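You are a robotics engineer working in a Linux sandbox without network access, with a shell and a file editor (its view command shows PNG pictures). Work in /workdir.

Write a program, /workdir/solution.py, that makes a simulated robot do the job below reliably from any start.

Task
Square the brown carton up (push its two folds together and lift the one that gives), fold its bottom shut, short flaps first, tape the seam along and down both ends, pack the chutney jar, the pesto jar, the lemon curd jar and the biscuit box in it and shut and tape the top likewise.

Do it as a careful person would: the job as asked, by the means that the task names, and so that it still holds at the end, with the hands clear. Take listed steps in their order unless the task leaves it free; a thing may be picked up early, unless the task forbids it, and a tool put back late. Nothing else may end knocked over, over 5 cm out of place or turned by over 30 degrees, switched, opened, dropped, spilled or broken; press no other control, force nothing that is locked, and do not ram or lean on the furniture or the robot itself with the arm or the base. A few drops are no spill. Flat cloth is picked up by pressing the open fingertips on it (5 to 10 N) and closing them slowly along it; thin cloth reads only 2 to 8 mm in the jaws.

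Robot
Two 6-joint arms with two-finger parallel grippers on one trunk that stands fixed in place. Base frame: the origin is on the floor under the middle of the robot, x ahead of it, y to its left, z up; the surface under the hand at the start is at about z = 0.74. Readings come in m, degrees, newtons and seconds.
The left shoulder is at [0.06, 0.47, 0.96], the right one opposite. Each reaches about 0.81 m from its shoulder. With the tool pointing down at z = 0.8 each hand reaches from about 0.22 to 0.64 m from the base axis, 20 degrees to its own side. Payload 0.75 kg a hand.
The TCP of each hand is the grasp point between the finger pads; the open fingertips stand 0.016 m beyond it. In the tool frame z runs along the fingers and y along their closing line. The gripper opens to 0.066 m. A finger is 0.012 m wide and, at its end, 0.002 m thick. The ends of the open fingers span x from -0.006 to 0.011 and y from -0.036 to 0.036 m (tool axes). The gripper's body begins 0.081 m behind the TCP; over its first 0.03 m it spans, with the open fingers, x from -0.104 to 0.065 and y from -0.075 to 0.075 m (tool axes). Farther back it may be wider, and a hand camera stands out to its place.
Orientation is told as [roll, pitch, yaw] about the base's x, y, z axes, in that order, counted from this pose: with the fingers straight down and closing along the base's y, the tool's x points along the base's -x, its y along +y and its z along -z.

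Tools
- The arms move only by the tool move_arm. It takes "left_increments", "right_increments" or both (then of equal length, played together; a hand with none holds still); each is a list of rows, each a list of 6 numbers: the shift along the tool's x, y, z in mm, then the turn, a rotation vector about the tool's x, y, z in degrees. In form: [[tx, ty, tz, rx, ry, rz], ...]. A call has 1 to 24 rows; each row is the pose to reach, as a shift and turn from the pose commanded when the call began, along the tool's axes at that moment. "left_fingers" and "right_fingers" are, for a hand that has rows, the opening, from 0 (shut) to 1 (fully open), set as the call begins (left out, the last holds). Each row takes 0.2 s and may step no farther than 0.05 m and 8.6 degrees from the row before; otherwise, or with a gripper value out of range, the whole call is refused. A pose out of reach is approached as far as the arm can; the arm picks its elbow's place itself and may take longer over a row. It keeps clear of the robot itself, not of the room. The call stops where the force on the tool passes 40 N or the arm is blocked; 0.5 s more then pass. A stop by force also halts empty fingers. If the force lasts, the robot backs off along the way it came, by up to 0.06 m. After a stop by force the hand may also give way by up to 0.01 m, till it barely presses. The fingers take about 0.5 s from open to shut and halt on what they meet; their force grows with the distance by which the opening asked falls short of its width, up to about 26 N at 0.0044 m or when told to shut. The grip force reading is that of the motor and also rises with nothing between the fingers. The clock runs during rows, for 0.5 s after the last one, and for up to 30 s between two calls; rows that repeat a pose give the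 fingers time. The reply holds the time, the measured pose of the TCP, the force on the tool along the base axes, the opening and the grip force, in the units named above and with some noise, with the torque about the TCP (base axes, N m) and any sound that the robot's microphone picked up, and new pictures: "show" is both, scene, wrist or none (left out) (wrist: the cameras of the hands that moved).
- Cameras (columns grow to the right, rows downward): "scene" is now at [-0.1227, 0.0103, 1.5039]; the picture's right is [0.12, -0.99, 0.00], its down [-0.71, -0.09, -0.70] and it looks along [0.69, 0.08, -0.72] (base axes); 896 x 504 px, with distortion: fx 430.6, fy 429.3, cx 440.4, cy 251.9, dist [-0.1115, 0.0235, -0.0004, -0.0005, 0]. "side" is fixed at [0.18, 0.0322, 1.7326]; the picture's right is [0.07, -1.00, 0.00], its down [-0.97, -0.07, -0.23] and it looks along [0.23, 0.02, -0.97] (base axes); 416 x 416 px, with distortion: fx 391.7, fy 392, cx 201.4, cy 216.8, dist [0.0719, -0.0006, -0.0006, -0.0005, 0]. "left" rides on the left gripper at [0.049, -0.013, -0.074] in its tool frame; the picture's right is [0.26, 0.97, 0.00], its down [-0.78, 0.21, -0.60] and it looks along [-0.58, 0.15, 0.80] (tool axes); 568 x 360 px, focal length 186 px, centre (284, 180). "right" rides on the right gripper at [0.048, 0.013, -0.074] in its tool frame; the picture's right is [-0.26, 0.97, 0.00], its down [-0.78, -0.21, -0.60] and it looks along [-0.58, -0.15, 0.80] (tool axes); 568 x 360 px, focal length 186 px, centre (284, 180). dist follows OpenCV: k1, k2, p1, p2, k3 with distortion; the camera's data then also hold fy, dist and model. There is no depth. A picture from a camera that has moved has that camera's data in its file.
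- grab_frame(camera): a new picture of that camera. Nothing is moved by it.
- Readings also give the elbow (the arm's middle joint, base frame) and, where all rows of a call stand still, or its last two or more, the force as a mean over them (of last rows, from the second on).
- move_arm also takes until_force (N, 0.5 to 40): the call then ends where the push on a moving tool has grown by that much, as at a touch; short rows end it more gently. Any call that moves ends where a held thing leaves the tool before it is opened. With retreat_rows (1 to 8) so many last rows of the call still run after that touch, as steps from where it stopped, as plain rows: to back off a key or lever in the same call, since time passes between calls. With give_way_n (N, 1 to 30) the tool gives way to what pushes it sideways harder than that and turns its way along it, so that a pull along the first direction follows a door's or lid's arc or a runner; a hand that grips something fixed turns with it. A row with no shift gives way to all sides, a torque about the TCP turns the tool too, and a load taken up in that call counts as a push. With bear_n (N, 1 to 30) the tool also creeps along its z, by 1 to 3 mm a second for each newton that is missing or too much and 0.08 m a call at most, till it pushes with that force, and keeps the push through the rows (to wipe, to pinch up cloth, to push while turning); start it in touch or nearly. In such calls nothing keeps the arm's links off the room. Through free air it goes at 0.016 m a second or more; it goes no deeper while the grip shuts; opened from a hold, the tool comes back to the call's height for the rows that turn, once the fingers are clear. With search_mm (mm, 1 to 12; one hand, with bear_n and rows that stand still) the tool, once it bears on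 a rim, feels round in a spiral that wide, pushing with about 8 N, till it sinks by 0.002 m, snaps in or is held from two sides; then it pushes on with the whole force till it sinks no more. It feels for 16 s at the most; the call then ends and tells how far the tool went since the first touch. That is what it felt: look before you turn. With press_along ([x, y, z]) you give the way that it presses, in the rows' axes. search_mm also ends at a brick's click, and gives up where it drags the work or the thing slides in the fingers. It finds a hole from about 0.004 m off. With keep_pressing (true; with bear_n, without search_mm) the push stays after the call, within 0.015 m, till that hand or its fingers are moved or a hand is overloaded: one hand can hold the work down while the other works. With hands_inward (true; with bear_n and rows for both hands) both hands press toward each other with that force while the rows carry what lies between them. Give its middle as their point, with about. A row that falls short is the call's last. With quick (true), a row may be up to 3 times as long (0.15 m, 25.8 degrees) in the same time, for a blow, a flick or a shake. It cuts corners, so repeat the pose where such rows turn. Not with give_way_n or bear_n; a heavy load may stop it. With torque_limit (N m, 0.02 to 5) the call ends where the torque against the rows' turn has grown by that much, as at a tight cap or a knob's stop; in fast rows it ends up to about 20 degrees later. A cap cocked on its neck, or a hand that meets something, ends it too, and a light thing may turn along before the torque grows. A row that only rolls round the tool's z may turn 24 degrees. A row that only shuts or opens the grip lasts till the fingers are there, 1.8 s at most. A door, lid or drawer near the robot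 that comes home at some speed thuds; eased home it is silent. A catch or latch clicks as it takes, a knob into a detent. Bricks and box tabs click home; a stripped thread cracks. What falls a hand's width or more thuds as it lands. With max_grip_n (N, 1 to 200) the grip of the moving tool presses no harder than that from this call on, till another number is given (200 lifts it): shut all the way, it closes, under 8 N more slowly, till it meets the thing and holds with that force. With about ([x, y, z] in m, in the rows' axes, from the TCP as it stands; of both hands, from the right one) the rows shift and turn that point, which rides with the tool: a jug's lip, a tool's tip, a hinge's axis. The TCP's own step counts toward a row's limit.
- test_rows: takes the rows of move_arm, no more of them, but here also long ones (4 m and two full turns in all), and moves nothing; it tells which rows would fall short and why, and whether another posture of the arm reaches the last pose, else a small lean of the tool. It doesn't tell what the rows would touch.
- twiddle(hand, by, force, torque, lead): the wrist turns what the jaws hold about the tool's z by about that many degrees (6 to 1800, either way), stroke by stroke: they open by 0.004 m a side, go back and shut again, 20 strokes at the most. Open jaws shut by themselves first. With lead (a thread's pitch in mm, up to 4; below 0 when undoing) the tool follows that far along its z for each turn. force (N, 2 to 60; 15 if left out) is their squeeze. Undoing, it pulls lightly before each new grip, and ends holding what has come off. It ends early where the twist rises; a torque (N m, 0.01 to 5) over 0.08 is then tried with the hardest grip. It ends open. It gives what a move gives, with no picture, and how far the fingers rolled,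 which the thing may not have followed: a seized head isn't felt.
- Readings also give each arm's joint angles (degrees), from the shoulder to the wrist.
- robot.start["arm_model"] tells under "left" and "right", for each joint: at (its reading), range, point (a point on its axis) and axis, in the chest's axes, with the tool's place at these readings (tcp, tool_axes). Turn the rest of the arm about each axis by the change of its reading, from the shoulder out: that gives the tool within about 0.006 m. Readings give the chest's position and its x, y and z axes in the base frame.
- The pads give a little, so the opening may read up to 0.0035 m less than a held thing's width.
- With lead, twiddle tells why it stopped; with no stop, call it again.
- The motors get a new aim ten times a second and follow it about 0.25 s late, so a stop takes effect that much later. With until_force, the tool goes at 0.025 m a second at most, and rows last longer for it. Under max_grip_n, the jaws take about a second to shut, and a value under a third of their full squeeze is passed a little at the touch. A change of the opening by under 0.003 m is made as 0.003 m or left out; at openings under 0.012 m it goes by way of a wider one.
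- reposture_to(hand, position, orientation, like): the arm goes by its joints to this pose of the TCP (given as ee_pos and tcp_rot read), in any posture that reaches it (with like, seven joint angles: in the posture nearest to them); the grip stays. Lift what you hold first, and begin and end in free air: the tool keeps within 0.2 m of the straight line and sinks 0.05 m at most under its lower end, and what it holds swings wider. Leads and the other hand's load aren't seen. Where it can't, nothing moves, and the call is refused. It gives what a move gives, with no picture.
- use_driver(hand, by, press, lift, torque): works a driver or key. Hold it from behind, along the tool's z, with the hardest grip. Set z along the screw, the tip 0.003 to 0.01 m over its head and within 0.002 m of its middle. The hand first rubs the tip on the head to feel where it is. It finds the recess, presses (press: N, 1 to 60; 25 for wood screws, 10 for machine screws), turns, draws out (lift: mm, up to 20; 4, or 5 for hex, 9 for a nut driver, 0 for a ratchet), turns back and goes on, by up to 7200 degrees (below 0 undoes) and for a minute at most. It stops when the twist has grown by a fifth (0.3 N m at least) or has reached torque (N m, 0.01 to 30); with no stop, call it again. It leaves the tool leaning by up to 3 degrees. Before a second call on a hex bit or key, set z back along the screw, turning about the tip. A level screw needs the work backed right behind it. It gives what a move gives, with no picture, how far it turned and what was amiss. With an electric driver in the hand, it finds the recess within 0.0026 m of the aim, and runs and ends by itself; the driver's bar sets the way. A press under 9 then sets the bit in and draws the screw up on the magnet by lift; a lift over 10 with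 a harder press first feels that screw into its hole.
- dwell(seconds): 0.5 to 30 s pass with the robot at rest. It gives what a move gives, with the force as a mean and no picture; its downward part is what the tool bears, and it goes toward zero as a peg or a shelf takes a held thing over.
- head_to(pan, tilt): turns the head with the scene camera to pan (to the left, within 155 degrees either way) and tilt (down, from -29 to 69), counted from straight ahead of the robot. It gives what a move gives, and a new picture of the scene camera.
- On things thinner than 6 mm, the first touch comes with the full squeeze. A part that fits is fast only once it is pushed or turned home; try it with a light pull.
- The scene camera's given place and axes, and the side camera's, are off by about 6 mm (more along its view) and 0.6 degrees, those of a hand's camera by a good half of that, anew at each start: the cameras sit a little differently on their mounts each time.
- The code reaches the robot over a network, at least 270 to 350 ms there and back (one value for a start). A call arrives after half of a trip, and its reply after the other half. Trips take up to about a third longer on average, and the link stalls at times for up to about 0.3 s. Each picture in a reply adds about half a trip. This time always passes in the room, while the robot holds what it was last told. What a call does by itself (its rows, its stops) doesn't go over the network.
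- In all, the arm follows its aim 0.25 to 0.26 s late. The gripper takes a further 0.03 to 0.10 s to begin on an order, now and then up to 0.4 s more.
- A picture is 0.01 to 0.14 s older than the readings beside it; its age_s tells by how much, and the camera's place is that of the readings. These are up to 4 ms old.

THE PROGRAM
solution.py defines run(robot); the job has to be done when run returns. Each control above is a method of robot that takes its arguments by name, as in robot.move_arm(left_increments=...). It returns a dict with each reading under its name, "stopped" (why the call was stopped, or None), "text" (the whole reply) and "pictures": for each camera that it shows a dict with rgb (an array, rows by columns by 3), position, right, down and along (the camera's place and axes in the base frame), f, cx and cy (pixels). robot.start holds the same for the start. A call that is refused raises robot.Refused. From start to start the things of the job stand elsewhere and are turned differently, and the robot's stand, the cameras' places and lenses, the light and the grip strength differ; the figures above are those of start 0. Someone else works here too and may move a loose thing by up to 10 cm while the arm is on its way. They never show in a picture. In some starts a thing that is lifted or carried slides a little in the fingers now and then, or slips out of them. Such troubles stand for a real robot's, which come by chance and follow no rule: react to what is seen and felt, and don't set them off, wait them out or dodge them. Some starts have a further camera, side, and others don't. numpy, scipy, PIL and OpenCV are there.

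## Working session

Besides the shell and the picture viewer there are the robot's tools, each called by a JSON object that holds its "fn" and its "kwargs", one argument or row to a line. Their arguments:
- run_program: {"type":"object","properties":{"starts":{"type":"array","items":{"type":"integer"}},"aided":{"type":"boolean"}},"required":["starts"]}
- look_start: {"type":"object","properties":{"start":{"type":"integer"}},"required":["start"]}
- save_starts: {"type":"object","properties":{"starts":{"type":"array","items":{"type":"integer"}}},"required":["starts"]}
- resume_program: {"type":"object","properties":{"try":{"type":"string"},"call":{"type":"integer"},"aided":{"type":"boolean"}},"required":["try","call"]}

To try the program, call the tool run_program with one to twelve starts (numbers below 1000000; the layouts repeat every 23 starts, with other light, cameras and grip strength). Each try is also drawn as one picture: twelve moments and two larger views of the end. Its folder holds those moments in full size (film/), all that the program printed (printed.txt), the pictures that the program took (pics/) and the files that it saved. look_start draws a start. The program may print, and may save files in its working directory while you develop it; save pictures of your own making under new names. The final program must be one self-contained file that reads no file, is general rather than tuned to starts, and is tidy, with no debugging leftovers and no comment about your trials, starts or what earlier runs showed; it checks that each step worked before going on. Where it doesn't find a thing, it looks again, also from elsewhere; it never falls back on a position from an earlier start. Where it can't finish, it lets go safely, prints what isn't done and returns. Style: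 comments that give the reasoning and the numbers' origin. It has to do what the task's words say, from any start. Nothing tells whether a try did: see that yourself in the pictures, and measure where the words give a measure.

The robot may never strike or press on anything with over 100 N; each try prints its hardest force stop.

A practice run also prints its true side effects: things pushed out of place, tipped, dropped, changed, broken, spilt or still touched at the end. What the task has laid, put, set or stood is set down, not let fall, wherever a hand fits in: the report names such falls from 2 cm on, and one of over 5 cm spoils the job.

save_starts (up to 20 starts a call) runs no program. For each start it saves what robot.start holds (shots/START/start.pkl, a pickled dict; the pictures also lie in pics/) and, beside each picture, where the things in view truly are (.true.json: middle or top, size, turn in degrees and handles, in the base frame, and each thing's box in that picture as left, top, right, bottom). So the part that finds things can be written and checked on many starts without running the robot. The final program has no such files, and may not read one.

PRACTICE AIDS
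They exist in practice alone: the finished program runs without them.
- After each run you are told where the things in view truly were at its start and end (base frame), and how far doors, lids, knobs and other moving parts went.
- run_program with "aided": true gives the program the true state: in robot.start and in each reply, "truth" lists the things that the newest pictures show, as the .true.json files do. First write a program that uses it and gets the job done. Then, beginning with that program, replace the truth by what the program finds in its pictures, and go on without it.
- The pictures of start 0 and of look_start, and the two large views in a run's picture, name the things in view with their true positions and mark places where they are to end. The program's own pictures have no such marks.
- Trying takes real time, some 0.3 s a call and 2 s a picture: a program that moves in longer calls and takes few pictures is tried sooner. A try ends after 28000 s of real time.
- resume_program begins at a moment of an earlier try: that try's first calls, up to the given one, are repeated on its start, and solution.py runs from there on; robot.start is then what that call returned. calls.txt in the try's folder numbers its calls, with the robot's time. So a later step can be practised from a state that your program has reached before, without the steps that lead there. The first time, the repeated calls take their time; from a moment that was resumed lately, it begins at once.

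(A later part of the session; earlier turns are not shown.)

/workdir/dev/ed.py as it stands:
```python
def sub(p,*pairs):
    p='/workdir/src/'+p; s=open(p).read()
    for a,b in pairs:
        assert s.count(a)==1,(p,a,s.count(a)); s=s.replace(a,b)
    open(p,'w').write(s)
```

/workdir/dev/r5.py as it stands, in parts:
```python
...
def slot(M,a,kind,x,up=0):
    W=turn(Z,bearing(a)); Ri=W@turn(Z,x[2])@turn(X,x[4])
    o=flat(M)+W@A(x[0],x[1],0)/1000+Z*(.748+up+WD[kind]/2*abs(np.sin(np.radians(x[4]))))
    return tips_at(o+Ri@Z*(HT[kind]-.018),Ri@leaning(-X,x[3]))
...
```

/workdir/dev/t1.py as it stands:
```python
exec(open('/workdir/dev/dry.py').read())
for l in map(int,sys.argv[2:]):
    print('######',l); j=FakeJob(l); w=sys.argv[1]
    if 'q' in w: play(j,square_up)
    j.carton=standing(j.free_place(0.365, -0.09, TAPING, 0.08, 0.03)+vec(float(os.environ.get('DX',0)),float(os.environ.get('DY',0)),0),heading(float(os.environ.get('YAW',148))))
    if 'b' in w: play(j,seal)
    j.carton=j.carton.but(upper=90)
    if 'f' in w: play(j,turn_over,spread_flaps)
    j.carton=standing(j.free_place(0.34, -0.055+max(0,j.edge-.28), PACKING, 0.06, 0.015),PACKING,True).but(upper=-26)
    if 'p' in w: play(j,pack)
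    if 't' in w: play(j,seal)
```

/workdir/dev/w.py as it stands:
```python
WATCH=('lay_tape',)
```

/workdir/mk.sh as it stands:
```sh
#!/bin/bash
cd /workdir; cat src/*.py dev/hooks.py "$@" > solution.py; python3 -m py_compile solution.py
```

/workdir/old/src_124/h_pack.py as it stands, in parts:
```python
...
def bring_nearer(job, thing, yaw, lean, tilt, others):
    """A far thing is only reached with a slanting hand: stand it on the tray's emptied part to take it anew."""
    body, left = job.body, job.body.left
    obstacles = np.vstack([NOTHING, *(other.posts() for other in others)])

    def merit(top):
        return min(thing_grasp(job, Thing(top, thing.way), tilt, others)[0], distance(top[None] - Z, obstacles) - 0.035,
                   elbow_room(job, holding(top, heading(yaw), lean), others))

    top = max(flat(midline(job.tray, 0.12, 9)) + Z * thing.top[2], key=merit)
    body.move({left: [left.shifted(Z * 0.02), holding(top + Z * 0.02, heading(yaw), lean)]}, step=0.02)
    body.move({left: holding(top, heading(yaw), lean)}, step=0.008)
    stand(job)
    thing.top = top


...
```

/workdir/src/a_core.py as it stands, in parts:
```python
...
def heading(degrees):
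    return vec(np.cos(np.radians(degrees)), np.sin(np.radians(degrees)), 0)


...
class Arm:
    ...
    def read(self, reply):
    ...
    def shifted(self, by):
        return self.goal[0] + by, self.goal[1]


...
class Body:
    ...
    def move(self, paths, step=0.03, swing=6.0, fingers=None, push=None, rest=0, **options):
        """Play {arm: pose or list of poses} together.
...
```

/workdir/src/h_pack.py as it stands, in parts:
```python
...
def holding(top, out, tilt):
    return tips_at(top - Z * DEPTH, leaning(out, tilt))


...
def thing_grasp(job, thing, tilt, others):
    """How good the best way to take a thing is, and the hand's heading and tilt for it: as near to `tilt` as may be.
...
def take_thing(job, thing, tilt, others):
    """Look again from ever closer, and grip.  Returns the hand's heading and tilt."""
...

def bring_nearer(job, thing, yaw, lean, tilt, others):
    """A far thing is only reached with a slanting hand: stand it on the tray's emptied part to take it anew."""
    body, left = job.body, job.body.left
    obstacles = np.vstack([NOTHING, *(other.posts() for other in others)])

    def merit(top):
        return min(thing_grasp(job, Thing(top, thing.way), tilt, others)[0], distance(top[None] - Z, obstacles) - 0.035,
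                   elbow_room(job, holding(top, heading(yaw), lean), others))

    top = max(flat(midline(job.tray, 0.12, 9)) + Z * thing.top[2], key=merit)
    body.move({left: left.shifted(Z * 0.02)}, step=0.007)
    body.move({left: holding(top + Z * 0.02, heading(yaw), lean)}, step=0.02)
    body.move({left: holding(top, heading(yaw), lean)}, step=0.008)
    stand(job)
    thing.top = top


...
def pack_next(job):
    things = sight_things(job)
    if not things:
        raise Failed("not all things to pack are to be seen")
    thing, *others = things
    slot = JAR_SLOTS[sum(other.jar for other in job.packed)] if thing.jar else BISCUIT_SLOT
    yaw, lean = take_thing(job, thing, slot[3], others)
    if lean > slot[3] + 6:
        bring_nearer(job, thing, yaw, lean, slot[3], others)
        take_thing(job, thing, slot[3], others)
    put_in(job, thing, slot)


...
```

```bash
cd /workdir && cp old/src_124/h_pack.py src/h_pack.py && cat > /tmp/e.py <<'E'
exec(open('/workdir/dev/ed.py').read())
sub('h_pack.py',
("""    body.move({left: [left.shifted(Z * 0.02), holding(top + Z * 0.02, heading(yaw), lean)]}, step=0.02)
""","""    body.move({left: left.shifted(Z * 0.02)}, step=0.007)
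    body.move({left: holding(top + Z * 0.02, heading(yaw), lean)}, step=0.02)
"""),
("""def bring_nearer(job, thing, yaw, lean, tilt, others):
    \"\"\"A far thing is only reached with a slanting hand: stand it on the tray's emptied part to take it anew.\"\"\"
    body, left = job.body, job.body.left
""","""def bring_nearer(job, thing, slant, tilt, others):
    \"\"\"A far thing is only reached with a slanting hand: stand it on the tray's emptied part to take it anew.\"\"\"
    body, left = job.body, job.body.left
    yaw, lean = take_thing(job, thing, slant, others)
"""),
("""    yaw, lean = take_thing(job, thing, slot[3], others)
    if lean > slot[3] + 6:
        bring_nearer(job, thing, yaw, lean, slot[3], others)
        take_thing(job, thing, slot[3], others)
    put_in""","""    lean = thing_grasp(job, thing, slot[3], others)[2]
    if lean > slot[3] + 6:  # then it may slant some more: at full stretch the joints' friction can read as 40 N
        bring_nearer(job, thing, lean + 6, slot[3], others)
    take_thing(job, thing, slot[3], others)
    put_in"""))
E
python3 /tmp/e.py; python3 dev/t1.py p 0 1 6 7 10 2>&1 | cut -c1-170 | grep -E "==|FAIL|Error|###|take_thing:88|bring|box"; ./mk.sh dev/x.py dev/w.py; rm -rf old/src_125; cp -r src old/src_127
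```

```text
###### 0
take_thing:88 l   26   57   52  -10   39   18 (684 192 795) room 13 q5 39 step 2 rad 0.56 sp 568 m1.05 
bring_nearer:131 l   26   55   51  -10   41   18 (684 192 815) room 14 q5 40 step 1 rad 0.57 sp 569 m1.05 
bring_nearer:133 l   31   34   97  -29   19   42 (556 213 795) room 36 q5 19 step 1 rad 0.44 sp 446 m0.83 
== pack done t 198
###### 1
take_thing:88 l   26   56   48   -3   61   12 (629 203 795) room 14 q5 61 step 1 rad 0.57 sp 575 m1.04 
take_thing:88 l   31   64   46  -50   49   79 (704 232 786) room 6 q5 49 step 2 rad 0.57 sp 578 m1.07 
bring_nearer:131 l   31   62   46  -49   50   77 (704 232 806) room 7 q5 49 step 1 rad 0.58 sp 578 m1.07 
bring_nearer:132 l   44   44   82  -61   49  106 (559 182 806) room 11 q5 48 step 7 rad 0.49 sp 565 m1.05 
== pack done t 202
###### 6
take_thing:88 l   33   56   48   -3   61   12 (594 140 795) room 14 q5 61 step 1 rad 0.57 sp 574 m1.04 
take_thing:88 l   35   61   49  -33   38   51 (674 135 786) room 9 q5 38 step 2 rad 0.56 sp 574 m1.07 
bring_nearer:131 l   35   59   49  -32   40   49 (674 135 806) room 9 q5 38 step 1 rad 0.57 sp 574 m1.07 
bring_nearer:132 l   43   38   92  -58   29   86 (539 146 806) room 15 q5 29 step 8 rad 0.46 sp 559 m1.04  box 0.019
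take_thing:88 l   34   59   43    1   79   30 (539 146 786) room 11 q5 79 step 2 rad 0.58 sp 588 m1.03 
== pack done t 199
###### 7
take_thing:88 l   30   61   38   -3   66   12 (619 154 795) room 9 q5 66 step 1 rad 0.58 sp 589 m1.06 
take_thing:88 l   35   64   49  -60   39   82 (698 165 786) room 6 q5 39 step 2 rad 0.56 sp 573 m1.07 
bring_nearer:131 l   35   62   50  -58   40   80 (698 165 806) room 6 q5 40 step 1 rad 0.57 sp 573 m1.07 
bring_nearer:132 l   44   46   83  -76   40  109 (584 154 806) room 12 q5 39 step 8 rad 0.49 sp 558 m1.04 
stand:105 l   46   40   88  -74   43  108 (557 150 840) room 26 q5 41 step 5 rad 0.47 sp 482 m0.91  box 0.018 obst -0.001
take_thing:88 l   33   62   38   -5   75   42 (584 154 786) room 8 q5 75 step 1 rad 0.59 sp 592 m1.05 
== pack done t 200
###### 10
put_in:161 l   61   63   32   -8   69    5 (401 -88 814) room 7 q5 69 step 1 rad 0.58 sp 596 m1.08  box 0.017
put_in:170 l   66   30   65   -9   74   10 (312 -10 954) room 8 q5 68 step 5 rad 0.50 sp 594 m1.07  box 0.016
put_in:161 l   58   62   35   18   66  -61 (353 -118 811) room 8 q5 66 step 1 rad 0.58 sp 595 m1.07  box 0.020
put_in:170 l   56   29   68   18   72  -63 (307 -13 955) room 8 q5 65 step 6 rad 0.50 sp 593 m1.07  box 0.018
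take_thing:88 l   37   60   41   -3   65   12 (578 96 795) room 10 q5 65 step 1 rad 0.58 sp 586 m1.06 
take_thing:88 l   42   65   48  -60   42   85 (658 103 786) room 5 q5 42 step 2 rad 0.56 sp 574 m1.07 
bring_nearer:131 l   42   62   49  -58   43   83 (658 103 806) room 6 q5 43 step 1 rad 0.57 sp 574 m1.07 
bring_nearer:132 l   51   49   76  -71   44  106 (555 90 806) room 11 q5 43 step 6 rad 0.51 sp 562 m1.05  box 0.005
bring_nearer:133 l   51   52   76  -73   44  108 (555 90 786) room 18 q5 44 step 1 rad 0.51 sp 513 m0.96  box 0.003
stand:105 l   53   43   81  -69   47  105 (529 87 840) room 23 q5 45 step 5 rad 0.50 sp 504 m0.94  box -0.000 obst -0.001
take_thing:80 l   42   55   35  -10   81   48 (544 89 875) room 15 q5 49 step 5 rad 0.51 sp 593 m1.04  box -0.001
take_thing:88 l   41   62   39  -11   70   49 (555 90 786) room 8 q5 70 step 1 rad 0.58 sp 588 m1.06 
put_in:161 l   64   63   32   -6   87   45 (334 -47 805) room 7 q5 87 step 1 rad 0.58 sp 595 m1.05  box 0.019
put_in:170 l   65   47   34   -6  104   44 (310 -6 954) room 8 q5 86 step 3 rad 0.56 sp 594 m1.05  box 0.018
== pack done t 198
```

```bash
cd /workdir && cat > /tmp/e.py <<'E'
exec(open('/workdir/dev/ed.py').read())
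sub('h_pack.py',
("""def bring_nearer(job, thing, slant, tilt, others):""","""def bring_nearer(job, thing, tilt, others):"""),
("""    yaw, lean = take_thing(job, thing, slant, others)
""","""    # A heavy jar is taken with slant to spare: at full stretch the joints' friction can read as 40 N.
    yaw, lean = take_thing(job, thing, tilt + 18 * thing.jar, others)
"""),
("""    lean = thing_grasp(job, thing, slot[3], others)[2]
    if lean > slot[3] + 6:  # then it may slant some more: at full stretch the joints' friction can read as 40 N
        bring_nearer(job, thing, lean + 6, slot[3], others)
""","""    if thing_grasp(job, thing, slot[3], others)[2] > slot[3] + 6:
        bring_nearer(job, thing, slot[3], others)
"""))
E
python3 /tmp/e.py; python3 dev/t1.py p $(seq 0 22) 2>&1 | cut -c1-170 | grep -E "FAIL|Error|###|bring_nearer:13[23]|box -|obst" | tr '\n' '~' | sed 's/~######/\n#/g' | cut -c1-330; ./mk.sh dev/x.py dev/w.py; cp src/* old/src_127/
```

```text
###### 0~bring_nearer:132 l   26   55   51  -10   41   18 (684 192 815) room 14 q5 40 step 1 rad 0.57 sp 569 m1.05 
# 1~bring_nearer:132 l   29   64   39  -38   55   67 (704 232 806) room 5 q5 53 step 1 rad 0.59 sp 588 m1.08 ~bring_nearer:133 l   43   44   80  -52   49   97 (559 182 806) room 10 q5 48 step 9 rad 0.50 sp 575 m1.06 
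# 2~bring_nearer:132 l   25   62   34   -6   78   43 (622 225 806) room 8 q5 76 step 1 rad 0.59 sp 594 m1.06 ~bring_nearer:133 l   28   52   52   -6   70   46 (589 217 806) room 11 q5 70 step 6 rad 0.56 sp 587 m1.04 
# 3
# 4
# 5
# 6~bring_nearer:132 l   34   63   38  -22   50   40 (674 135 806) room 5 q5 48 step 1 rad 0.59 sp 590 m1.09 ~bring_nearer:133 l   42   38   88  -41   32   69 (539 146 806) room 11 q5 32 step 9 rad 0.48 sp 577 m1.06  box 0.019
# 7~bring_nearer:132 l   34   64   43  -45   44   67 (698 165 806) room 5 q5 43 step 1 rad 0.58 sp 583 m1.08 ~bring_nearer:133 l   45   43   86  -66   40  103 (554 150 806) room 11 q5 39 step 8 rad 0.48 sp 569 m1.06 ~stand:105 l   48   36   90  -63   43  101 (530 146 841) room 29 q5 41 step 4 rad 0.47 sp 474 m0.88  box 0.006 obs
# 8
# 9~bring_nearer:133 l   44   22  114   36   20  -56 (370 110 815) room 47 q5 20 step 2 rad 0.37 sp 385 m0.70 ~bring_nearer:132 l   36   62   38  -20   62   49 (628 132 806) room 7 q5 60 step 1 rad 0.59 sp 589 m1.07 ~bring_nearer:133 l   44   42   77  -27   47   66 (519 126 806) room 13 q5 47 step 8 rad 0.51 sp 577 m1.05  box 0.
# 10~bring_nearer:132 l   41   64   43  -46   47   70 (658 103 806) room 5 q5 46 step 1 rad 0.58 sp 583 m1.08 ~bring_nearer:133 l   49   49   73  -59   44   94 (555 90 806) room 10 q5 43 step 7 rad 0.52 sp 571 m1.06  box 0.017~stand:105 l   52   43   78  -58   46   94 (531 88 841) room 23 q5 44 step 4 rad 0.51 sp 512 m0.95  box 
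# 11
# 12
# 13
# 14~bring_nearer:132 l   35   59   40   -7   68   28 (590 127 806) room 10 q5 67 step 1 rad 0.58 sp 587 m1.05 ~bring_nearer:133 l   39   47   65   -8   57   33 (532 126 806) room 14 q5 57 step 6 rad 0.54 sp 577 m1.04 
# 15~bring_nearer:132 l   31   62   36  -16   60   38 (658 164 806) room 7 q5 58 step 1 rad 0.59 sp 591 m1.08 ~bring_nearer:133 l   40   39   82  -26   42   58 (530 153 806) room 12 q5 42 step 9 rad 0.49 sp 578 m1.05 
# 16~bring_nearer:132 l   32   58   46   -9   44   17 (663 129 815) room 11 q5 43 step 1 rad 0.58 sp 578 m1.07 ~bring_nearer:133 l   44   28  104  -38   22   57 (470 139 815) room 17 q5 22 step 9 rad 0.42 sp 562 m1.04  box 0.018
# 17~bring_nearer:132 l   35   60   39   -5   68   19 (588 117 806) room 10 q5 66 step 1 rad 0.59 sp 588 m1.06 ~bring_nearer:133 l   36   46   65   -6   56   22 (543 135 806) room 14 q5 56 step 7 rad 0.54 sp 579 m1.04 
# 18~bring_nearer:132 l   37   54   53  -10   40   18 (614 76 815) room 15 q5 39 step 1 rad 0.56 sp 566 m1.05  box 0.012
# 19~bring_nearer:132 l   36   55   51  -10   42   18 (628 89 815) room 13 q5 40 step 1 rad 0.57 sp 570 m1.05 
# 20
# 21
# 22~bring_nearer:132 l   35   62   37  -18   61   44 (636 136 806) room 7 q5 59 step 1 rad 0.59 sp 590 m1.08 ~bring_nearer:133 l   42   43   74  -25   47   60 (537 128 806) room 12 q5 47 step 8 rad 0.52 sp 579 m1.05 ~
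```

{"fn": "run_program", "kwargs": {
  "starts": [31,57,78,122,124,119,135,136,138,154,156,157],
  "aided": true
}}

```text
start 31: the program ran to its end; ended at 1418 s after 836 calls; force stops 0; side effects: none; picture: runs/127_start31/film.png
truly, at the start (base frame, m): brown carton middle [0.437, -0.096, 0.742], turned -58.0 degrees; chutney jar middle [0.369, 0.169, 0.778], turned -85.0 degrees; brown carton inside top [0.399, -0.12, 0.818], turned -58.0 degrees; pesto jar middle [0.447, 0.188, 0.778], turned -76.0 degrees; lemon curd jar middle [0.525, 0.206, 0.778], turned -67.0 degrees; biscuit box middle [0.603, 0.224, 0.774], turned -77.0 degrees; brown carton left bottom flap middle [0.351, -0.12, 0.748], turned to 0.0 degrees (shut 90.0, open 0.0); brown carton left wall middle [0.423, -0.075, 0.748], turned to 2.0 degrees (shut 90.0, open 0.0); brown carton front bottom flap middle [0.361, -0.143, 0.742], turned to 0.0 degrees (shut 90.0, open 0.0); brown carton left top flap middle [0.496, -0.03, 0.748], turned to 0.0 degrees (shut 90.0, open 0.0); brown carton front top flap middle [0.512, -0.05, 0.742], turned to 0.0 degrees (shut 90.0, open 0.0); brown carton back bottom flap middle [0.44, -0.271, 0.751], turned to 0.0 degrees (shut 90.0, open 0.0); pantry tray middle [0.494, 0.199, 0.746], turned -77.0 degrees; brown carton back wall middle [0.516, -0.224, 0.751], turned to 178.0 degrees (shut 90.0, open 0.0); brown carton back top flap middle [0.591, -0.177, 0.751], turned to 0.0 degrees (shut 90.0, open 0.0); yellow napkin middle [0.471, 0.499, 0.742], its own corners [[0.65, 0.323, 0.74], [0.651, 0.676, 0.74], [0.29, 0.673, 0.74], [0.29, 0.324, 0.74]], 100% lying open
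truly, at the end (base frame, m): chutney jar middle [0.394, -0.139, 0.782], turned -123.0 degrees; brown carton inside top [0.332, -0.118, 0.748], turned -32.0 degrees; pesto jar middle [0.33, -0.159, 0.781], turned -178.0 degrees; lemon curd jar middle [0.266, -0.12, 0.782], turned -176.0 degrees; biscuit box middle [0.334, -0.079, 0.777], turned -120.0 degrees; brown carton back top flap middle [0.316, -0.154, 0.843], turned to 90.2 degrees (shut 90.0, open 0.0); brown carton right top flap middle [0.387, -0.155, 0.839], turned to 90.0 degrees (shut 90.0, open 0.0); brown carton back wall middle [0.296, -0.186, 0.792], turned to 92.6 degrees (shut 90.0, open 0.0); brown carton left top flap middle [0.281, -0.084, 0.839], turned to 90.0 degrees (shut 90.0, open 0.0); brown carton front top flap middle [0.352, -0.085, 0.843], turned to 90.3 degrees (shut 90.0, open 0.0); brown carton left wall middle [0.248, -0.065, 0.792], turned to 87.4 degrees (shut 90.0, open 0.0); brown carton back bottom flap middle [0.316, -0.154, 0.742], turned to 90.0 degrees (shut 90.0, open 0.0); brown carton left bottom flap middle [0.281, -0.084, 0.745], turned to 89.7 degrees (shut 90.0, open 0.0); brown carton front bottom flap middle [0.352, -0.085, 0.742], turned to 90.0 degrees (shut 90.0, open 0.0); pantry tray middle [0.494, 0.199, 0.746], turned -77.0 degrees; red tape gun middle [0.494, -0.512, 0.769], turned 23.0 degrees
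truly, parts that move: brown carton left bottom flap turns from 90 (shut) to 0 (open) degrees: 0 at the start, -0.8 to 101.6 on the way, 89.7 at the end; brown carton left wall turns from 90 (shut) to 0 (open) degrees: 2 at the start, 2 to 135 on the way, 87.4 at the end; brown carton front bottom flap turns from 90 (shut) to 0 (open) degrees: 0 at the start, -54.2 to 90.3 on the way, 90 at the end; brown carton left top flap turns from 90 (shut) to 0 (open) degrees: 0 at the start, -27.9 to 103.8 on the way, 90 at the end; brown carton front top flap turns from 90 (shut) to 0 (open) degrees: 0 at the start, -52.1 to 90.3 on the way, 90.3 at the end; brown carton back bottom flap turns from 90 (shut) to 0 (open) degrees: 0 at the start, -11.7 to 90.3 on the way, 90 at the end; brown carton back wall turns from 90 (shut) to 0 (open) degrees: 178 at the start, 45 to 178 on the way, 92.6 at the end; brown carton back top flap turns from 90 (shut) to 0 (open) degrees: 0 at the start, -52.9 to 90.4 on the way, 90.2 at the end
While shutting and taping the bottom: stopped in row 6 (right hand): the held thing left the tool.
ALL DONE

start 57: the program ran to its end; ended at 1495 s after 892 calls; force stops 0; side effects: none; picture: runs/127_start57/film.png
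truly, at the start (base frame, m): brown carton middle [0.383, -0.242, 0.742], turned -79.0 degrees; chutney jar middle [0.519, 0.029, 0.778], turned 49.0 degrees; brown carton inside top [0.339, -0.25, 0.818], turned -79.0 degrees; pesto jar middle [0.452, 0.073, 0.778], turned 58.0 degrees; lemon curd jar middle [0.385, 0.117, 0.778], turned 67.0 degrees; biscuit box middle [0.319, 0.161, 0.774], turned 57.0 degrees; pantry tray middle [0.412, 0.1, 0.746], turned 57.0 degrees; brown carton back wall middle [0.41, -0.389, 0.751], turned to 178.0 degrees (shut 90.0, open 0.0); brown carton back top flap middle [0.498, -0.373, 0.751], turned to 0.0 degrees (shut 90.0, open 0.0); brown carton back bottom flap middle [0.323, -0.406, 0.751], turned to 0.0 degrees (shut 90.0, open 0.0); brown carton left wall middle [0.378, -0.217, 0.748], turned to 2.0 degrees (shut 90.0, open 0.0); brown carton front top flap middle [0.47, -0.226, 0.742], turned to 0.0 degrees (shut 90.0, open 0.0); brown carton left top flap middle [0.462, -0.202, 0.748], turned to 0.0 degrees (shut 90.0, open 0.0); brown carton front bottom flap middle [0.296, -0.258, 0.742], turned to 0.0 degrees (shut 90.0, open 0.0); brown carton left bottom flap middle [0.295, -0.233, 0.748], turned to 0.0 degrees (shut 90.0, open 0.0); red tape gun middle [0.468, -0.591, 0.769], turned 21.0 degrees
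truly, at the end (base frame, m): brown carton middle [0.373, -0.051, 0.792], turned -33.0 degrees; chutney jar middle [0.275, -0.114, 0.782], turned 6.0 degrees; brown carton inside top [0.332, -0.115, 0.748], turned -33.0 degrees; pesto jar middle [0.335, -0.157, 0.781], turned 9.0 degrees; lemon curd jar middle [0.399, -0.141, 0.782], turned 76.0 degrees; biscuit box middle [0.338, -0.081, 0.776], turned 61.0 degrees; brown carton back top flap middle [0.316, -0.151, 0.843], turned to 90.2 degrees (shut 90.0, open 0.0); brown carton right top flap middle [0.387, -0.153, 0.839], turned to 90.0 degrees (shut 90.0, open 0.0); brown carton back wall middle [0.296, -0.183, 0.792], turned to 92.5 degrees (shut 90.0, open 0.0); brown carton left top flap middle [0.282, -0.081, 0.839], turned to 90.0 degrees (shut 90.0, open 0.0); brown carton front top flap middle [0.353, -0.083, 0.843], turned to 90.3 degrees (shut 90.0, open 0.0); brown carton right wall middle [0.42, -0.172, 0.792], turned to 87.5 degrees (shut 90.0, open 0.0); brown carton left wall middle [0.249, -0.062, 0.792], turned to 87.5 degrees (shut 90.0, open 0.0); brown carton back bottom flap middle [0.316, -0.151, 0.742], turned to 90.0 degrees (shut 90.0, open 0.0); brown carton left bottom flap middle [0.282, -0.081, 0.745], turned to 89.7 degrees (shut 90.0, open 0.0); brown carton front bottom flap middle [0.353, -0.083, 0.742], turned to 90.0 degrees (shut 90.0, open 0.0)
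truly, parts that move: brown carton back wall turns from 90 (shut) to 0 (open) degrees: 178 at the start, 45 to 178 on the way, 92.5 at the end; brown carton back top flap turns from 90 (shut) to 0 (open) degrees: 0 at the start, -50.3 to 90.3 on the way, 90.2 at the end; brown carton back bottom flap turns from 90 (shut) to 0 (open) degrees: 0 at the start, -16.6 to 90.3 on the way, 90 at the end; brown carton left wall turns from 90 (shut) to 0 (open) degrees: 2 at the start, 2 to 135 on the way, 87.5 at the end; brown carton front top flap turns from 90 (shut) to 0 (open) degrees: 0 at the start, -50.1 to 90.3 on the way, 90.3 at the end; brown carton left top flap turns from 90 (shut) to 0 (open) degrees: 0 at the start, -30.1 to 106.5 on the way, 90 at the end; brown carton front bottom flap turns from 90 (shut) to 0 (open) degrees: 0 at the start, -53.7 to 90.3 on the way, 90 at the end; brown carton left bottom flap turns from 90 (shut) to 0 (open) degrees: 0 at the start, -7.6 to 97 on the way, 89.7 at the end
While squaring the carton up: the left hand does not get hold of the tube's flap.
ALL DONE

start 78: the program ran to its end; ended at 1488 s after 850 calls; force stops 0; side effects: none; picture: runs/127_start78/film.png
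truly, at the start (base frame, m): chutney jar middle [0.39, 0.106, 0.778], turned -92.0 degrees; brown carton inside top [0.483, -0.125, 0.818], turned -117.0 degrees; pesto jar middle [0.469, 0.115, 0.778], turned -83.0 degrees; lemon curd jar middle [0.549, 0.123, 0.778], turned -74.0 degrees; biscuit box middle [0.628, 0.132, 0.774], turned -84.0 degrees; brown carton back bottom flap middle [0.375, -0.238, 0.751], turned to 0.0 degrees (shut 90.0, open 0.0); brown carton front bottom flap middle [0.444, -0.105, 0.742], turned to 0.0 degrees (shut 90.0, open 0.0); brown carton left bottom flap middle [0.459, -0.084, 0.748], turned to 0.0 degrees (shut 90.0, open 0.0); brown carton back wall middle [0.454, -0.279, 0.751], turned to 178.0 degrees (shut 90.0, open 0.0); brown carton left wall middle [0.535, -0.123, 0.748], turned to 2.0 degrees (shut 90.0, open 0.0); pantry tray middle [0.517, 0.12, 0.746], turned -84.0 degrees; brown carton back top flap middle [0.533, -0.319, 0.751], turned to 0.0 degrees (shut 90.0, open 0.0); brown carton left top flap middle [0.61, -0.162, 0.748], turned to 0.0 degrees (shut 90.0, open 0.0); brown carton front top flap middle [0.602, -0.186, 0.742], turned to 0.0 degrees (shut 90.0, open 0.0)
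truly, at the end (base frame, m): brown carton middle [0.394, -0.051, 0.792], turned -32.0 degrees; chutney jar middle [0.416, -0.139, 0.782], turned -95.0 degrees; pesto jar middle [0.354, -0.163, 0.781], turned -177.0 degrees; lemon curd jar middle [0.291, -0.119, 0.782], turned -171.0 degrees; biscuit box middle [0.359, -0.086, 0.777], turned -121.0 degrees; brown carton back top flap middle [0.337, -0.152, 0.843], turned to 90.2 degrees (shut 90.0, open 0.0); brown carton right top flap middle [0.408, -0.153, 0.839], turned to 90.0 degrees (shut 90.0, open 0.0); brown carton back wall middle [0.317, -0.184, 0.792], turned to 92.5 degrees (shut 90.0, open 0.0); brown carton left top flap middle [0.302, -0.082, 0.839], turned to 90.0 degrees (shut 90.0, open 0.0); brown carton front top flap middle [0.373, -0.084, 0.843], turned to 90.3 degrees (shut 90.0, open 0.0); brown carton left wall middle [0.269, -0.063, 0.792], turned to 87.5 degrees (shut 90.0, open 0.0); brown carton back bottom flap middle [0.337, -0.152, 0.742], turned to 90.0 degrees (shut 90.0, open 0.0); brown carton left bottom flap middle [0.302, -0.082, 0.745], turned to 89.7 degrees (shut 90.0, open 0.0); brown carton front bottom flap middle [0.373, -0.084, 0.742], turned to 90.0 degrees (shut 90.0, open 0.0); pantry tray middle [0.517, 0.12, 0.746], turned -84.0 degrees; yellow napkin middle [0.521, 0.449, 0.742], its own corners [[0.7, 0.273, 0.74], [0.701, 0.626, 0.74], [0.34, 0.623, 0.74], [0.34, 0.274, 0.74]], 100% lying open
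truly, parts that move: brown carton back bottom flap turns from 90 (shut) to 0 (open) degrees: 0 at the start, -12 to 90.3 on the way, 90 at the end; brown carton front bottom flap turns from 90 (shut) to 0 (open) degrees: 0 at the start, -54.6 to 90.3 on the way, 90 at the end; brown carton left bottom flap turns from 90 (shut) to 0 (open) degrees: 0 at the start, -1.5 to 97.9 on the way, 89.7 at the end; brown carton back wall turns from 90 (shut) to 0 (open) degrees: 178 at the start, 45 to 178 on the way, 92.5 at the end; brown carton left wall turns from 90 (shut) to 0 (open) degrees: 2 at the start, 2 to 135 on the way, 87.5 at the end; brown carton back top flap turns from 90 (shut) to 0 (open) degrees: 0 at the start, -42.1 to 90.3 on the way, 90.2 at the end; brown carton left top flap turns from 90 (shut) to 0 (open) degrees: 0 at the start, -30.7 to 106.8 on the way, 90 at the end; brown carton front top flap turns from 90 (shut) to 0 (open) degrees: 0 at the start, -41.7 to 90.3 on the way, 90.3 at the end
While packing: a thing is no longer where it was.
While packing: stopped in row 6 (left hand): the held thing left the tool.
ALL DONE

start 122: the program ran to its end; ended at 2138 s after 1242 calls; force stops 24, the hardest at 40 N; side effects: none; picture: runs/127_start122/film.png
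truly, at the start (base frame, m): chutney jar middle [0.46, 0.131, 0.778], turned -90.0 degrees; brown carton inside top [0.426, -0.19, 0.818], turned -85.0 degrees; pesto jar middle [0.539, 0.142, 0.778], turned -81.0 degrees; lemon curd jar middle [0.619, 0.154, 0.778], turned -72.0 degrees; biscuit box middle [0.698, 0.165, 0.774], turned -82.0 degrees; brown carton left bottom flap middle [0.384, -0.169, 0.748], turned to 0.0 degrees (shut 90.0, open 0.0); brown carton front bottom flap middle [0.382, -0.194, 0.742], turned to 0.0 degrees (shut 90.0, open 0.0); brown carton left wall middle [0.468, -0.161, 0.748], turned to 2.0 degrees (shut 90.0, open 0.0); brown carton back bottom flap middle [0.394, -0.343, 0.751], turned to 0.0 degrees (shut 90.0, open 0.0); brown carton left top flap middle [0.553, -0.154, 0.748], turned to 0.0 degrees (shut 90.0, open 0.0); brown carton back wall middle [0.483, -0.336, 0.751], turned to 178.0 degrees (shut 90.0, open 0.0); brown carton front top flap middle [0.559, -0.179, 0.742], turned to 0.0 degrees (shut 90.0, open 0.0)
truly, at the end (base frame, m): chutney jar middle [0.424, -0.141, 0.782], turned -109.0 degrees; pesto jar middle [0.356, -0.159, 0.78], turned 177.0 degrees; lemon curd jar middle [0.296, -0.119, 0.782], turned -179.0 degrees; biscuit box middle [0.363, -0.083, 0.776], turned -120.0 degrees; brown carton back top flap middle [0.344, -0.155, 0.843], turned to 90.2 degrees (shut 90.0, open 0.0); brown carton right top flap middle [0.415, -0.156, 0.839], turned to 90.0 degrees (shut 90.0, open 0.0); brown carton back wall middle [0.323, -0.187, 0.792], turned to 92.4 degrees (shut 90.0, open 0.0); brown carton left top flap middle [0.309, -0.085, 0.839], turned to 90.0 degrees (shut 90.0, open 0.0); brown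 carton front top flap middle [0.38, -0.086, 0.843], turned to 90.3 degrees (shut 90.0, open 0.0); brown carton right wall middle [0.448, -0.175, 0.792], turned to 87.6 degrees (shut 90.0, open 0.0); brown carton left wall middle [0.276, -0.066, 0.792], turned to 87.6 degrees (shut 90.0, open 0.0); brown carton back bottom flap middle [0.344, -0.155, 0.742], turned to 90.0 degrees (shut 90.0, open 0.0); brown carton left bottom flap middle [0.309, -0.085, 0.745], turned to 89.7 degrees (shut 90.0, open 0.0); brown carton front bottom flap middle [0.38, -0.086, 0.742], turned to 90.0 degrees (shut 90.0, open 0.0); yellow napkin middle [0.521, 0.449, 0.742], its own corners [[0.7, 0.273, 0.74], [0.701, 0.626, 0.74], [0.34, 0.623, 0.74], [0.34, 0.274, 0.74]], 100% lying open
truly, parts that move: brown carton left bottom flap turns from 90 (shut) to 0 (open) degrees: 0 at the start, -1.5 to 98.3 on the way, 89.7 at the end; brown carton front bottom flap turns from 90 (shut) to 0 (open) degrees: 0 at the start, -53.8 to 90.3 on the way, 90 at the end; brown carton left wall turns from 90 (shut) to 0 (open) degrees: 2 at the start, 2 to 135 on the way, 87.6 at the end; brown carton back bottom flap turns from 90 (shut) to 0 (open) degrees: 0 at the start, -12.2 to 90.3 on the way, 90 at the end; brown carton left top flap turns from 90 (shut) to 0 (open) degrees: 0 at the start, -31.3 to 105.3 on the way, 90 at the end; brown carton back wall turns from 90 (shut) to 0 (open) degrees: 178 at the start, 45 to 178 on the way, 92.4 at the end; brown carton front top flap turns from 90 (shut) to 0 (open) degrees: 0 at the start, -53.2 to 90.3 on the way, 90.3 at the end; brown carton back top flap turns from 90 (shut) to 0 (open) degrees: 0 at the start, -53.9 to 90.3 on the way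, 90.2 at the end
While shutting and taping the bottom: stopped in row 3 (right hand): the force on the tool passed its limit at 40 N.
While shutting and taping the bottom: stopped in row 2 (right hand): the force on the tool passed its limit at 40 N.
While shutting and taping the bottom: stopped in row 3 (right hand): the force on the tool passed its limit at 40 N.
While shutting and taping the bottom: stopped in row 1 (right hand): the force on the tool passed its limit at 40 N.
While shutting and taping the bottom: the left flap jams, and the carton slides.
ALL DONE

start 124: the program ran to its end; ended at 1438 s after 817 calls; force stops 0; side effects: none; picture: runs/127_start124/film.png
truly, at the start (base frame, m): chutney jar middle [0.39, 0.106, 0.778], turned -92.0 degrees; brown carton inside top [0.483, -0.125, 0.818], turned -117.0 degrees; pesto jar middle [0.469, 0.115, 0.778], turned -83.0 degrees; lemon curd jar middle [0.549, 0.123, 0.778], turned -74.0 degrees; biscuit box middle [0.628, 0.132, 0.774], turned -84.0 degrees; brown carton back bottom flap middle [0.375, -0.238, 0.751], turned to 0.0 degrees (shut 90.0, open 0.0); brown carton right bottom flap middle [0.367, -0.262, 0.744], turned to -0.0 degrees (shut 90.0, open 0.0); brown carton front bottom flap middle [0.444, -0.105, 0.742], turned to 0.0 degrees (shut 90.0, open 0.0); brown carton left bottom flap middle [0.459, -0.084, 0.748], turned to 0.0 degrees (shut 90.0, open 0.0); brown carton back wall middle [0.454, -0.279, 0.751], turned to 178.0 degrees (shut 90.0, open 0.0); brown carton left wall middle [0.535, -0.123, 0.748], turned to 2.0 degrees (shut 90.0, open 0.0); pantry tray middle [0.517, 0.12, 0.746], turned -84.0 degrees; brown carton back top flap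 middle [0.533, -0.319, 0.751], turned to 0.0 degrees (shut 90.0, open 0.0); brown carton left top flap middle [0.61, -0.162, 0.748], turned to 0.0 degrees (shut 90.0, open 0.0); brown carton front top flap middle [0.602, -0.186, 0.742], turned to 0.0 degrees (shut 90.0, open 0.0)
truly, at the end (base frame, m): brown carton middle [0.397, -0.056, 0.792], turned -34.0 degrees; chutney jar middle [0.42, -0.145, 0.782], turned -94.0 degrees; brown carton inside top [0.355, -0.12, 0.748], turned -34.0 degrees; pesto jar middle [0.355, -0.162, 0.781], turned -179.0 degrees; lemon curd jar middle [0.292, -0.121, 0.782], turned -174.0 degrees; biscuit box middle [0.362, -0.085, 0.776], turned -121.0 degrees; brown carton back top flap middle [0.338, -0.155, 0.843], turned to 90.2 degrees (shut 90.0, open 0.0); brown carton right top flap middle [0.409, -0.158, 0.839], turned to 90.0 degrees (shut 90.0, open 0.0); brown carton back wall middle [0.317, -0.187, 0.792], turned to 92.5 degrees (shut 90.0, open 0.0); brown carton left top flap middle [0.305, -0.085, 0.839], turned to 90.0 degrees (shut 90.0, open 0.0); brown carton front top flap middle [0.376, -0.088, 0.843], turned to 90.3 degrees (shut 90.0, open 0.0); brown carton left wall middle [0.272, -0.065, 0.792], turned to 87.5 degrees (shut 90.0, open 0.0); brown carton back bottom flap middle [0.338, -0.155, 0.742], turned to 90.0 degrees (shut 90.0, open 0.0); brown carton left bottom flap middle [0.305, -0.085, 0.745], turned to 89.7 degrees (shut 90.0, open 0.0); brown carton front bottom flap middle [0.376, -0.088, 0.742], turned to 90.0 degrees (shut 90.0, open 0.0); pantry tray middle [0.517, 0.12, 0.746], turned -84.0 degrees
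truly, parts that move: brown carton back bottom flap turns from 90 (shut) to 0 (open) degrees: 0 at the start, -15.3 to 90.3 on the way, 90 at the end; brown carton right bottom flap turns from 90 (shut) to 0 (open) degrees: -0 at the start, -0 to 107.3 on the way, 89.7 at the end; brown carton front bottom flap turns from 90 (shut) to 0 (open) degrees: 0 at the start, -55.3 to 90.3 on the way, 90 at the end; brown carton left bottom flap turns from 90 (shut) to 0 (open) degrees: 0 at the start, -1.9 to 99.1 on the way, 89.7 at the end; brown carton back wall turns from 90 (shut) to 0 (open) degrees: 178 at the start, 45 to 178 on the way, 92.5 at the end; brown carton left wall turns from 90 (shut) to 0 (open) degrees: 2 at the start, 2 to 135 on the way, 87.5 at the end; brown carton back top flap turns from 90 (shut) to 0 (open) degrees: 0 at the start, -46.6 to 90.3 on the way, 90.2 at the end; brown carton left top flap turns from 90 (shut) to 0 (open) degrees: 0 at the start, -30.5 to 107.2 on the way, 90 at the end
ALL DONE

start 119: the program ran to its end; ended at 1355 s after 803 calls; force stops 0; side effects: none; picture: runs/127_start119/film.png
truly, at the start (base frame, m): chutney jar middle [0.547, 0.175, 0.778], turned 80.0 degrees; brown carton inside top [0.461, -0.113, 0.818], turned -112.0 degrees; pesto jar middle [0.467, 0.177, 0.778], turned 89.0 degrees; lemon curd jar middle [0.387, 0.18, 0.778], turned 98.0 degrees; biscuit box middle [0.307, 0.183, 0.774], turned 88.0 degrees; pantry tray middle [0.419, 0.179, 0.746], turned 88.0 degrees; brown carton back bottom flap middle [0.363, -0.235, 0.751], turned to 0.0 degrees (shut 90.0, open 0.0); brown carton front bottom flap middle [0.42, -0.096, 0.742], turned to 0.0 degrees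 (shut 90.0, open 0.0); brown carton left bottom flap middle [0.433, -0.074, 0.748], turned to 0.0 degrees (shut 90.0, open 0.0); brown carton right bottom flap middle [0.358, -0.26, 0.744], turned to -0.0 degrees (shut 90.0, open 0.0); brown carton back wall middle [0.446, -0.268, 0.751], turned to 178.0 degrees (shut 90.0, open 0.0); brown carton left wall middle [0.512, -0.106, 0.748], turned to 2.0 degrees (shut 90.0, open 0.0); brown carton back top flap middle [0.528, -0.302, 0.751], turned to 0.0 degrees (shut 90.0, open 0.0); brown carton left top flap middle [0.59, -0.138, 0.748], turned to 0.0 degrees (shut 90.0, open 0.0); yellow napkin middle [0.471, 0.499, 0.742], its own corners [[0.65, 0.323, 0.74], [0.651, 0.676, 0.74], [0.29, 0.673, 0.74], [0.29, 0.324, 0.74]], 100% lying open; brown carton front top flap middle [0.584, -0.163, 0.742], turned to 0.0 degrees (shut 90.0, open 0.0)
truly, at the end (base frame, m): chutney jar middle [0.265, -0.123, 0.782], turned -23.0 degrees; pesto jar middle [0.328, -0.163, 0.781], turned -15.0 degrees; lemon curd jar middle [0.394, -0.142, 0.782], turned 60.0 degrees; biscuit box middle [0.337, -0.082, 0.777], turned 59.0 degrees; brown carton back top flap middle [0.316, -0.157, 0.843], turned to 90.2 degrees (shut 90.0, open 0.0); brown carton right top flap middle [0.387, -0.159, 0.839], turned to 90.0 degrees (shut 90.0, open 0.0); brown carton back wall middle [0.295, -0.189, 0.792], turned to 92.5 degrees (shut 90.0, open 0.0); brown carton left top flap middle [0.282, -0.087, 0.839], turned to 90.0 degrees (shut 90.0, open 0.0); brown carton front top flap middle [0.353, -0.089, 0.843], turned to 90.3 degrees (shut 90.0, open 0.0); brown carton right wall middle [0.42, -0.178, 0.792], turned to 87.5 degrees (shut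 90.0, open 0.0); brown carton left wall middle [0.249, -0.067, 0.792], turned to 87.5 degrees (shut 90.0, open 0.0); brown carton back bottom flap middle [0.316, -0.157, 0.742], turned to 90.0 degrees (shut 90.0, open 0.0); pantry tray middle [0.419, 0.179, 0.746], turned 88.0 degrees; brown carton left bottom flap middle [0.282, -0.087, 0.745], turned to 89.7 degrees (shut 90.0, open 0.0); brown carton front bottom flap middle [0.353, -0.089, 0.742], turned to 90.0 degrees (shut 90.0, open 0.0); red tape gun middle [0.47, -0.508, 0.769], turned 1.0 degrees
truly, parts that move: brown carton back bottom flap turns from 90 (shut) to 0 (open) degrees: 0 at the start, -12.6 to 90.3 on the way, 90 at the end; brown carton front bottom flap turns from 90 (shut) to 0 (open) degrees: 0 at the start, -55.3 to 90.3 on the way, 90 at the end; brown carton left bottom flap turns from 90 (shut) to 0 (open) degrees: 0 at the start, -1.1 to 98.1 on the way, 89.7 at the end; brown carton right bottom flap turns from 90 (shut) to 0 (open) degrees: -0 at the start, -0 to 104.6 on the way, 89.7 at the end; brown carton back wall turns from 90 (shut) to 0 (open) degrees: 178 at the start, 45 to 178 on the way, 92.5 at the end; brown carton left wall turns from 90 (shut) to 0 (open) degrees: 2 at the start, 2 to 135 on the way, 87.5 at the end; brown carton back top flap turns from 90 (shut) to 0 (open) degrees: 0 at the start, -49.9 to 90.3 on the way, 90.2 at the end; brown carton left top flap turns from 90 (shut) to 0 (open) degrees: 0 at the start, -30.8 to 107.2 on the way, 90 at the end
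ALL DONE

start 135: the program ran to its end; ended at 1560 s after 894 calls; force stops 0; side effects: none; picture: runs/127_start135/film.png
truly, at the start (base frame, m): brown carton middle [0.465, -0.136, 0.742], turned -60.0 degrees; chutney jar middle [0.606, 0.208, 0.778], turned 97.0 degrees; brown carton inside top [0.427, -0.158, 0.818], turned -60.0 degrees; pesto jar middle [0.528, 0.188, 0.778], turned 106.0 degrees; lemon curd jar middle [0.451, 0.168, 0.778], turned 115.0 degrees; biscuit box middle [0.374, 0.147, 0.774], turned 105.0 degrees; pantry tray middle [0.482, 0.176, 0.746], turned 105.0 degrees; brown carton left bottom flap middle [0.379, -0.156, 0.748], turned to 0.0 degrees (shut 90.0, open 0.0); brown carton front bottom flap middle [0.388, -0.18, 0.742], turned to 0.0 degrees (shut 90.0, open 0.0); brown carton left wall middle [0.453, -0.114, 0.748], turned to 2.0 degrees (shut 90.0, open 0.0); brown carton left top flap middle [0.527, -0.072, 0.748], turned to 0.0 degrees (shut 90.0, open 0.0); brown carton front top flap middle [0.542, -0.092, 0.742], turned to 0.0 degrees (shut 90.0, open 0.0); brown carton back bottom flap middle [0.463, -0.31, 0.751], turned to 0.0 degrees (shut 90.0, open 0.0)
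truly, at the end (base frame, m): chutney jar middle [0.276, -0.117, 0.782], turned -15.0 degrees; brown carton inside top [0.338, -0.118, 0.748], turned -33.0 degrees; pesto jar middle [0.336, -0.157, 0.781], turned -2.0 degrees; lemon curd jar middle [0.399, -0.136, 0.782], turned 77.0 degrees; biscuit box middle [0.342, -0.078, 0.777], turned 58.0 degrees; brown carton back top flap middle [0.322, -0.154, 0.843], turned to 90.2 degrees (shut 90.0, open 0.0); brown carton right top flap middle [0.393, -0.156, 0.839], turned to 90.0 degrees (shut 90.0, open 0.0); brown carton back wall middle [0.301, -0.186, 0.792], turned to 92.5 degrees (shut 90.0, open 0.0); brown carton left top flap middle [0.288, -0.084, 0.839], turned to 90.0 degrees (shut 90.0, open 0.0); brown carton front top flap middle [0.359, -0.086, 0.843], turned to 90.3 degrees (shut 90.0, open 0.0); brown carton left wall middle [0.255, -0.065, 0.792], turned to 87.5 degrees (shut 90.0, open 0.0); brown carton back bottom flap middle [0.322, -0.154, 0.742], turned to 90.0 degrees (shut 90.0, open 0.0); brown carton left bottom flap middle [0.288, -0.084, 0.745], turned to 89.7 degrees (shut 90.0, open 0.0); brown carton front bottom flap middle [0.359, -0.086, 0.742], turned to 90.0 degrees (shut 90.0, open 0.0); pantry tray middle [0.482, 0.181, 0.746], turned 103.0 degrees; yellow napkin middle [0.471, 0.499, 0.742], its own corners [[0.65, 0.323, 0.74], [0.651, 0.676, 0.74], [0.29, 0.673, 0.74], [0.29, 0.324, 0.74]], 100% lying open
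truly, parts that move: brown carton left bottom flap turns from 90 (shut) to 0 (open) degrees: 0 at the start, -1.5 to 98.4 on the way, 89.7 at the end; brown carton front bottom flap turns from 90 (shut) to 0 (open) degrees: 0 at the start, -55.7 to 90.3 on the way, 90 at the end; brown carton left wall turns from 90 (shut) to 0 (open) degrees: 2 at the start, 2 to 135 on the way, 87.5 at the end; brown carton left top flap turns from 90 (shut) to 0 (open) degrees: 0 at the start, -31 to 105.6 on the way, 90 at the end; brown carton front top flap turns from 90 (shut) to 0 (open) degrees: 0 at the start, -52.7 to 90.3 on the way, 90.3 at the end; brown carton back bottom flap turns from 90 (shut) to 0 (open) degrees: 0 at the start, -11.9 to 90.3 on the way, 90 at the end; brown carton back wall turns from 90 (shut) to 0 (open) degrees: 178 at the start, 45 to 178 on the way, 92.5 at the end; brown carton back top flap turns from 90 (shut) to 0 (open) degrees: 0 at the start, -53.2 to 90.3 on the way, 90.2 at the end
While packing: stopped in row 5 (left hand): the held thing left the tool.
ALL DONE

start 136: the program ran to its end; ended at 1378 s after 779 calls; force stops 0; side effects: none; picture: runs/127_start136/film.png
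truly, at the start (base frame, m): brown carton middle [0.404, -0.084, 0.742], turned -58.0 degrees; chutney jar middle [0.587, 0.192, 0.778], turned 78.0 degrees; brown carton inside top [0.366, -0.108, 0.818], turned -58.0 degrees; pesto jar middle [0.507, 0.197, 0.778], turned 87.0 degrees; lemon curd jar middle [0.427, 0.202, 0.778], turned 96.0 degrees; biscuit box middle [0.347, 0.208, 0.774], turned 86.0 degrees; brown carton left bottom flap middle [0.319, -0.108, 0.748], turned to 0.0 degrees (shut 90.0, open 0.0); brown carton front bottom flap middle [0.329, -0.131, 0.742], turned to 0.0 degrees (shut 90.0, open 0.0); brown carton left wall middle [0.39, -0.062, 0.748], turned to 2.0 degrees (shut 90.0, open 0.0); pantry tray middle [0.459, 0.2, 0.746], turned 86.0 degrees; brown carton left top flap middle [0.462, -0.017, 0.748], turned to 0.0 degrees (shut 90.0, open 0.0); brown carton back bottom flap middle [0.41, -0.258, 0.751], turned to 0.0 degrees (shut 90.0, open 0.0); brown carton front top flap middle [0.479, -0.036, 0.742], turned to 0.0 degrees (shut 90.0, open 0.0); brown carton back wall middle [0.484, -0.21, 0.751], turned to 178.0 degrees (shut 90.0, open 0.0); brown carton back top flap middle [0.559, -0.162, 0.751], turned to 0.0 degrees (shut 90.0, open 0.0)
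truly, at the end (base frame, m): chutney jar middle [0.277, -0.117, 0.782], turned -29.0 degrees; brown carton inside top [0.34, -0.115, 0.748], turned -32.0 degrees; pesto jar middle [0.341, -0.156, 0.781], turned -19.0 degrees; lemon curd jar middle [0.403, -0.137, 0.782], turned 53.0 degrees; biscuit box middle [0.345, -0.079, 0.776], turned 60.0 degrees; brown carton back top flap middle [0.324, -0.151, 0.843], turned to 90.2 degrees (shut 90.0, open 0.0); brown carton right top flap middle [0.395, -0.153, 0.839], turned to 90.0 degrees (shut 90.0, open 0.0); brown carton back wall middle [0.304, -0.184, 0.792], turned to 92.5 degrees (shut 90.0, open 0.0); brown carton left top flap middle [0.289, -0.082, 0.839], turned to 90.0 degrees (shut 90.0, open 0.0); brown carton front top flap middle [0.36, -0.083, 0.843], turned to 90.3 degrees (shut 90.0, open 0.0); brown carton right wall middle [0.428, -0.172, 0.792], turned to 87.5 degrees (shut 90.0, open 0.0); brown carton left wall middle [0.256, -0.063, 0.792], turned to 87.5 degrees (shut 90.0, open 0.0); brown carton back bottom flap middle [0.324, -0.151, 0.742], turned to 90.0 degrees (shut 90.0, open 0.0); brown carton left bottom flap middle [0.289, -0.082, 0.745], turned to 89.7 degrees (shut 90.0, open 0.0); pantry tray middle [0.459, 0.2, 0.746], turned 86.0 degrees; brown carton front bottom flap middle [0.36, -0.083, 0.742], turned to 90.0 degrees (shut 90.0, open 0.0)
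truly, parts that move: brown carton left bottom flap turns from 90 (shut) to 0 (open) degrees: 0 at the start, -1.3 to 98.9 on the way, 89.7 at the end; brown carton front bottom flap turns from 90 (shut) to 0 (open) degrees: 0 at the start, -54 to 90.3 on the way, 90 at the end; brown carton left wall turns from 90 (shut) to 0 (open) degrees: 2 at the start, 2 to 135 on the way, 87.5 at the end; brown carton left top flap turns from 90 (shut) to 0 (open) degrees: 0 at the start, -30.6 to 102.5 on the way, 90 at the end; brown carton back bottom flap turns from 90 (shut) to 0 (open) degrees: 0 at the start, -12.4 to 90.3 on the way, 90 at the end; brown carton front top flap turns from 90 (shut) to 0 (open) degrees: 0 at the start, -52.6 to 90.3 on the way, 90.3 at the end; brown carton back wall turns from 90 (shut) to 0 (open) degrees: 178 at the start, 45 to 178 on the way, 92.5 at the end; brown carton back top flap turns from 90 (shut) to 0 (open) degrees: 0 at the start, -54.1 to 90.3 on the way, 90.2 at the end
ALL DONE

start 138: the program ran to its end; ended at 1883 s after 1144 calls; force stops 0; side effects: none; picture: runs/127_start138/film.png
truly, at the start (base frame, m): brown carton middle [0.358, 0.006, 0.742], turned -72.0 degrees; chutney jar middle [0.684, 0.192, 0.778], turned 73.0 degrees; brown carton inside top [0.316, -0.008, 0.818], turned -72.0 degrees; pesto jar middle [0.605, 0.204, 0.778], turned 82.0 degrees; lemon curd jar middle [0.526, 0.217, 0.778], turned 91.0 degrees; biscuit box middle [0.447, 0.229, 0.774], turned 81.0 degrees; brown carton left bottom flap middle [0.27, 0.004, 0.748], turned to 0.0 degrees (shut 90.0, open 0.0); brown carton front bottom flap middle [0.274, -0.021, 0.742], turned to 0.0 degrees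 (shut 90.0, open 0.0); brown carton left wall middle [0.351, 0.03, 0.748], turned to 2.0 degrees (shut 90.0, open 0.0); brown carton back bottom flap middle [0.319, -0.164, 0.751], turned to 0.0 degrees (shut 90.0, open 0.0); pantry tray middle [0.558, 0.212, 0.746], turned 81.0 degrees; brown carton back wall middle [0.404, -0.137, 0.751], turned to 178.0 degrees (shut 90.0, open 0.0); brown carton left top flap middle [0.432, 0.055, 0.748], turned to 0.0 degrees (shut 90.0, open 0.0); brown carton front top flap middle [0.443, 0.033, 0.742], turned to 0.0 degrees (shut 90.0, open 0.0); yellow napkin middle [0.421, 0.549, 0.742], its own corners [[0.6, 0.373, 0.74], [0.601, 0.726, 0.74], [0.24, 0.723, 0.74], [0.24, 0.374, 0.74]], 100% lying open; brown carton back top flap middle [0.488, -0.11, 0.751], turned to 0.0 degrees (shut 90.0, open 0.0)
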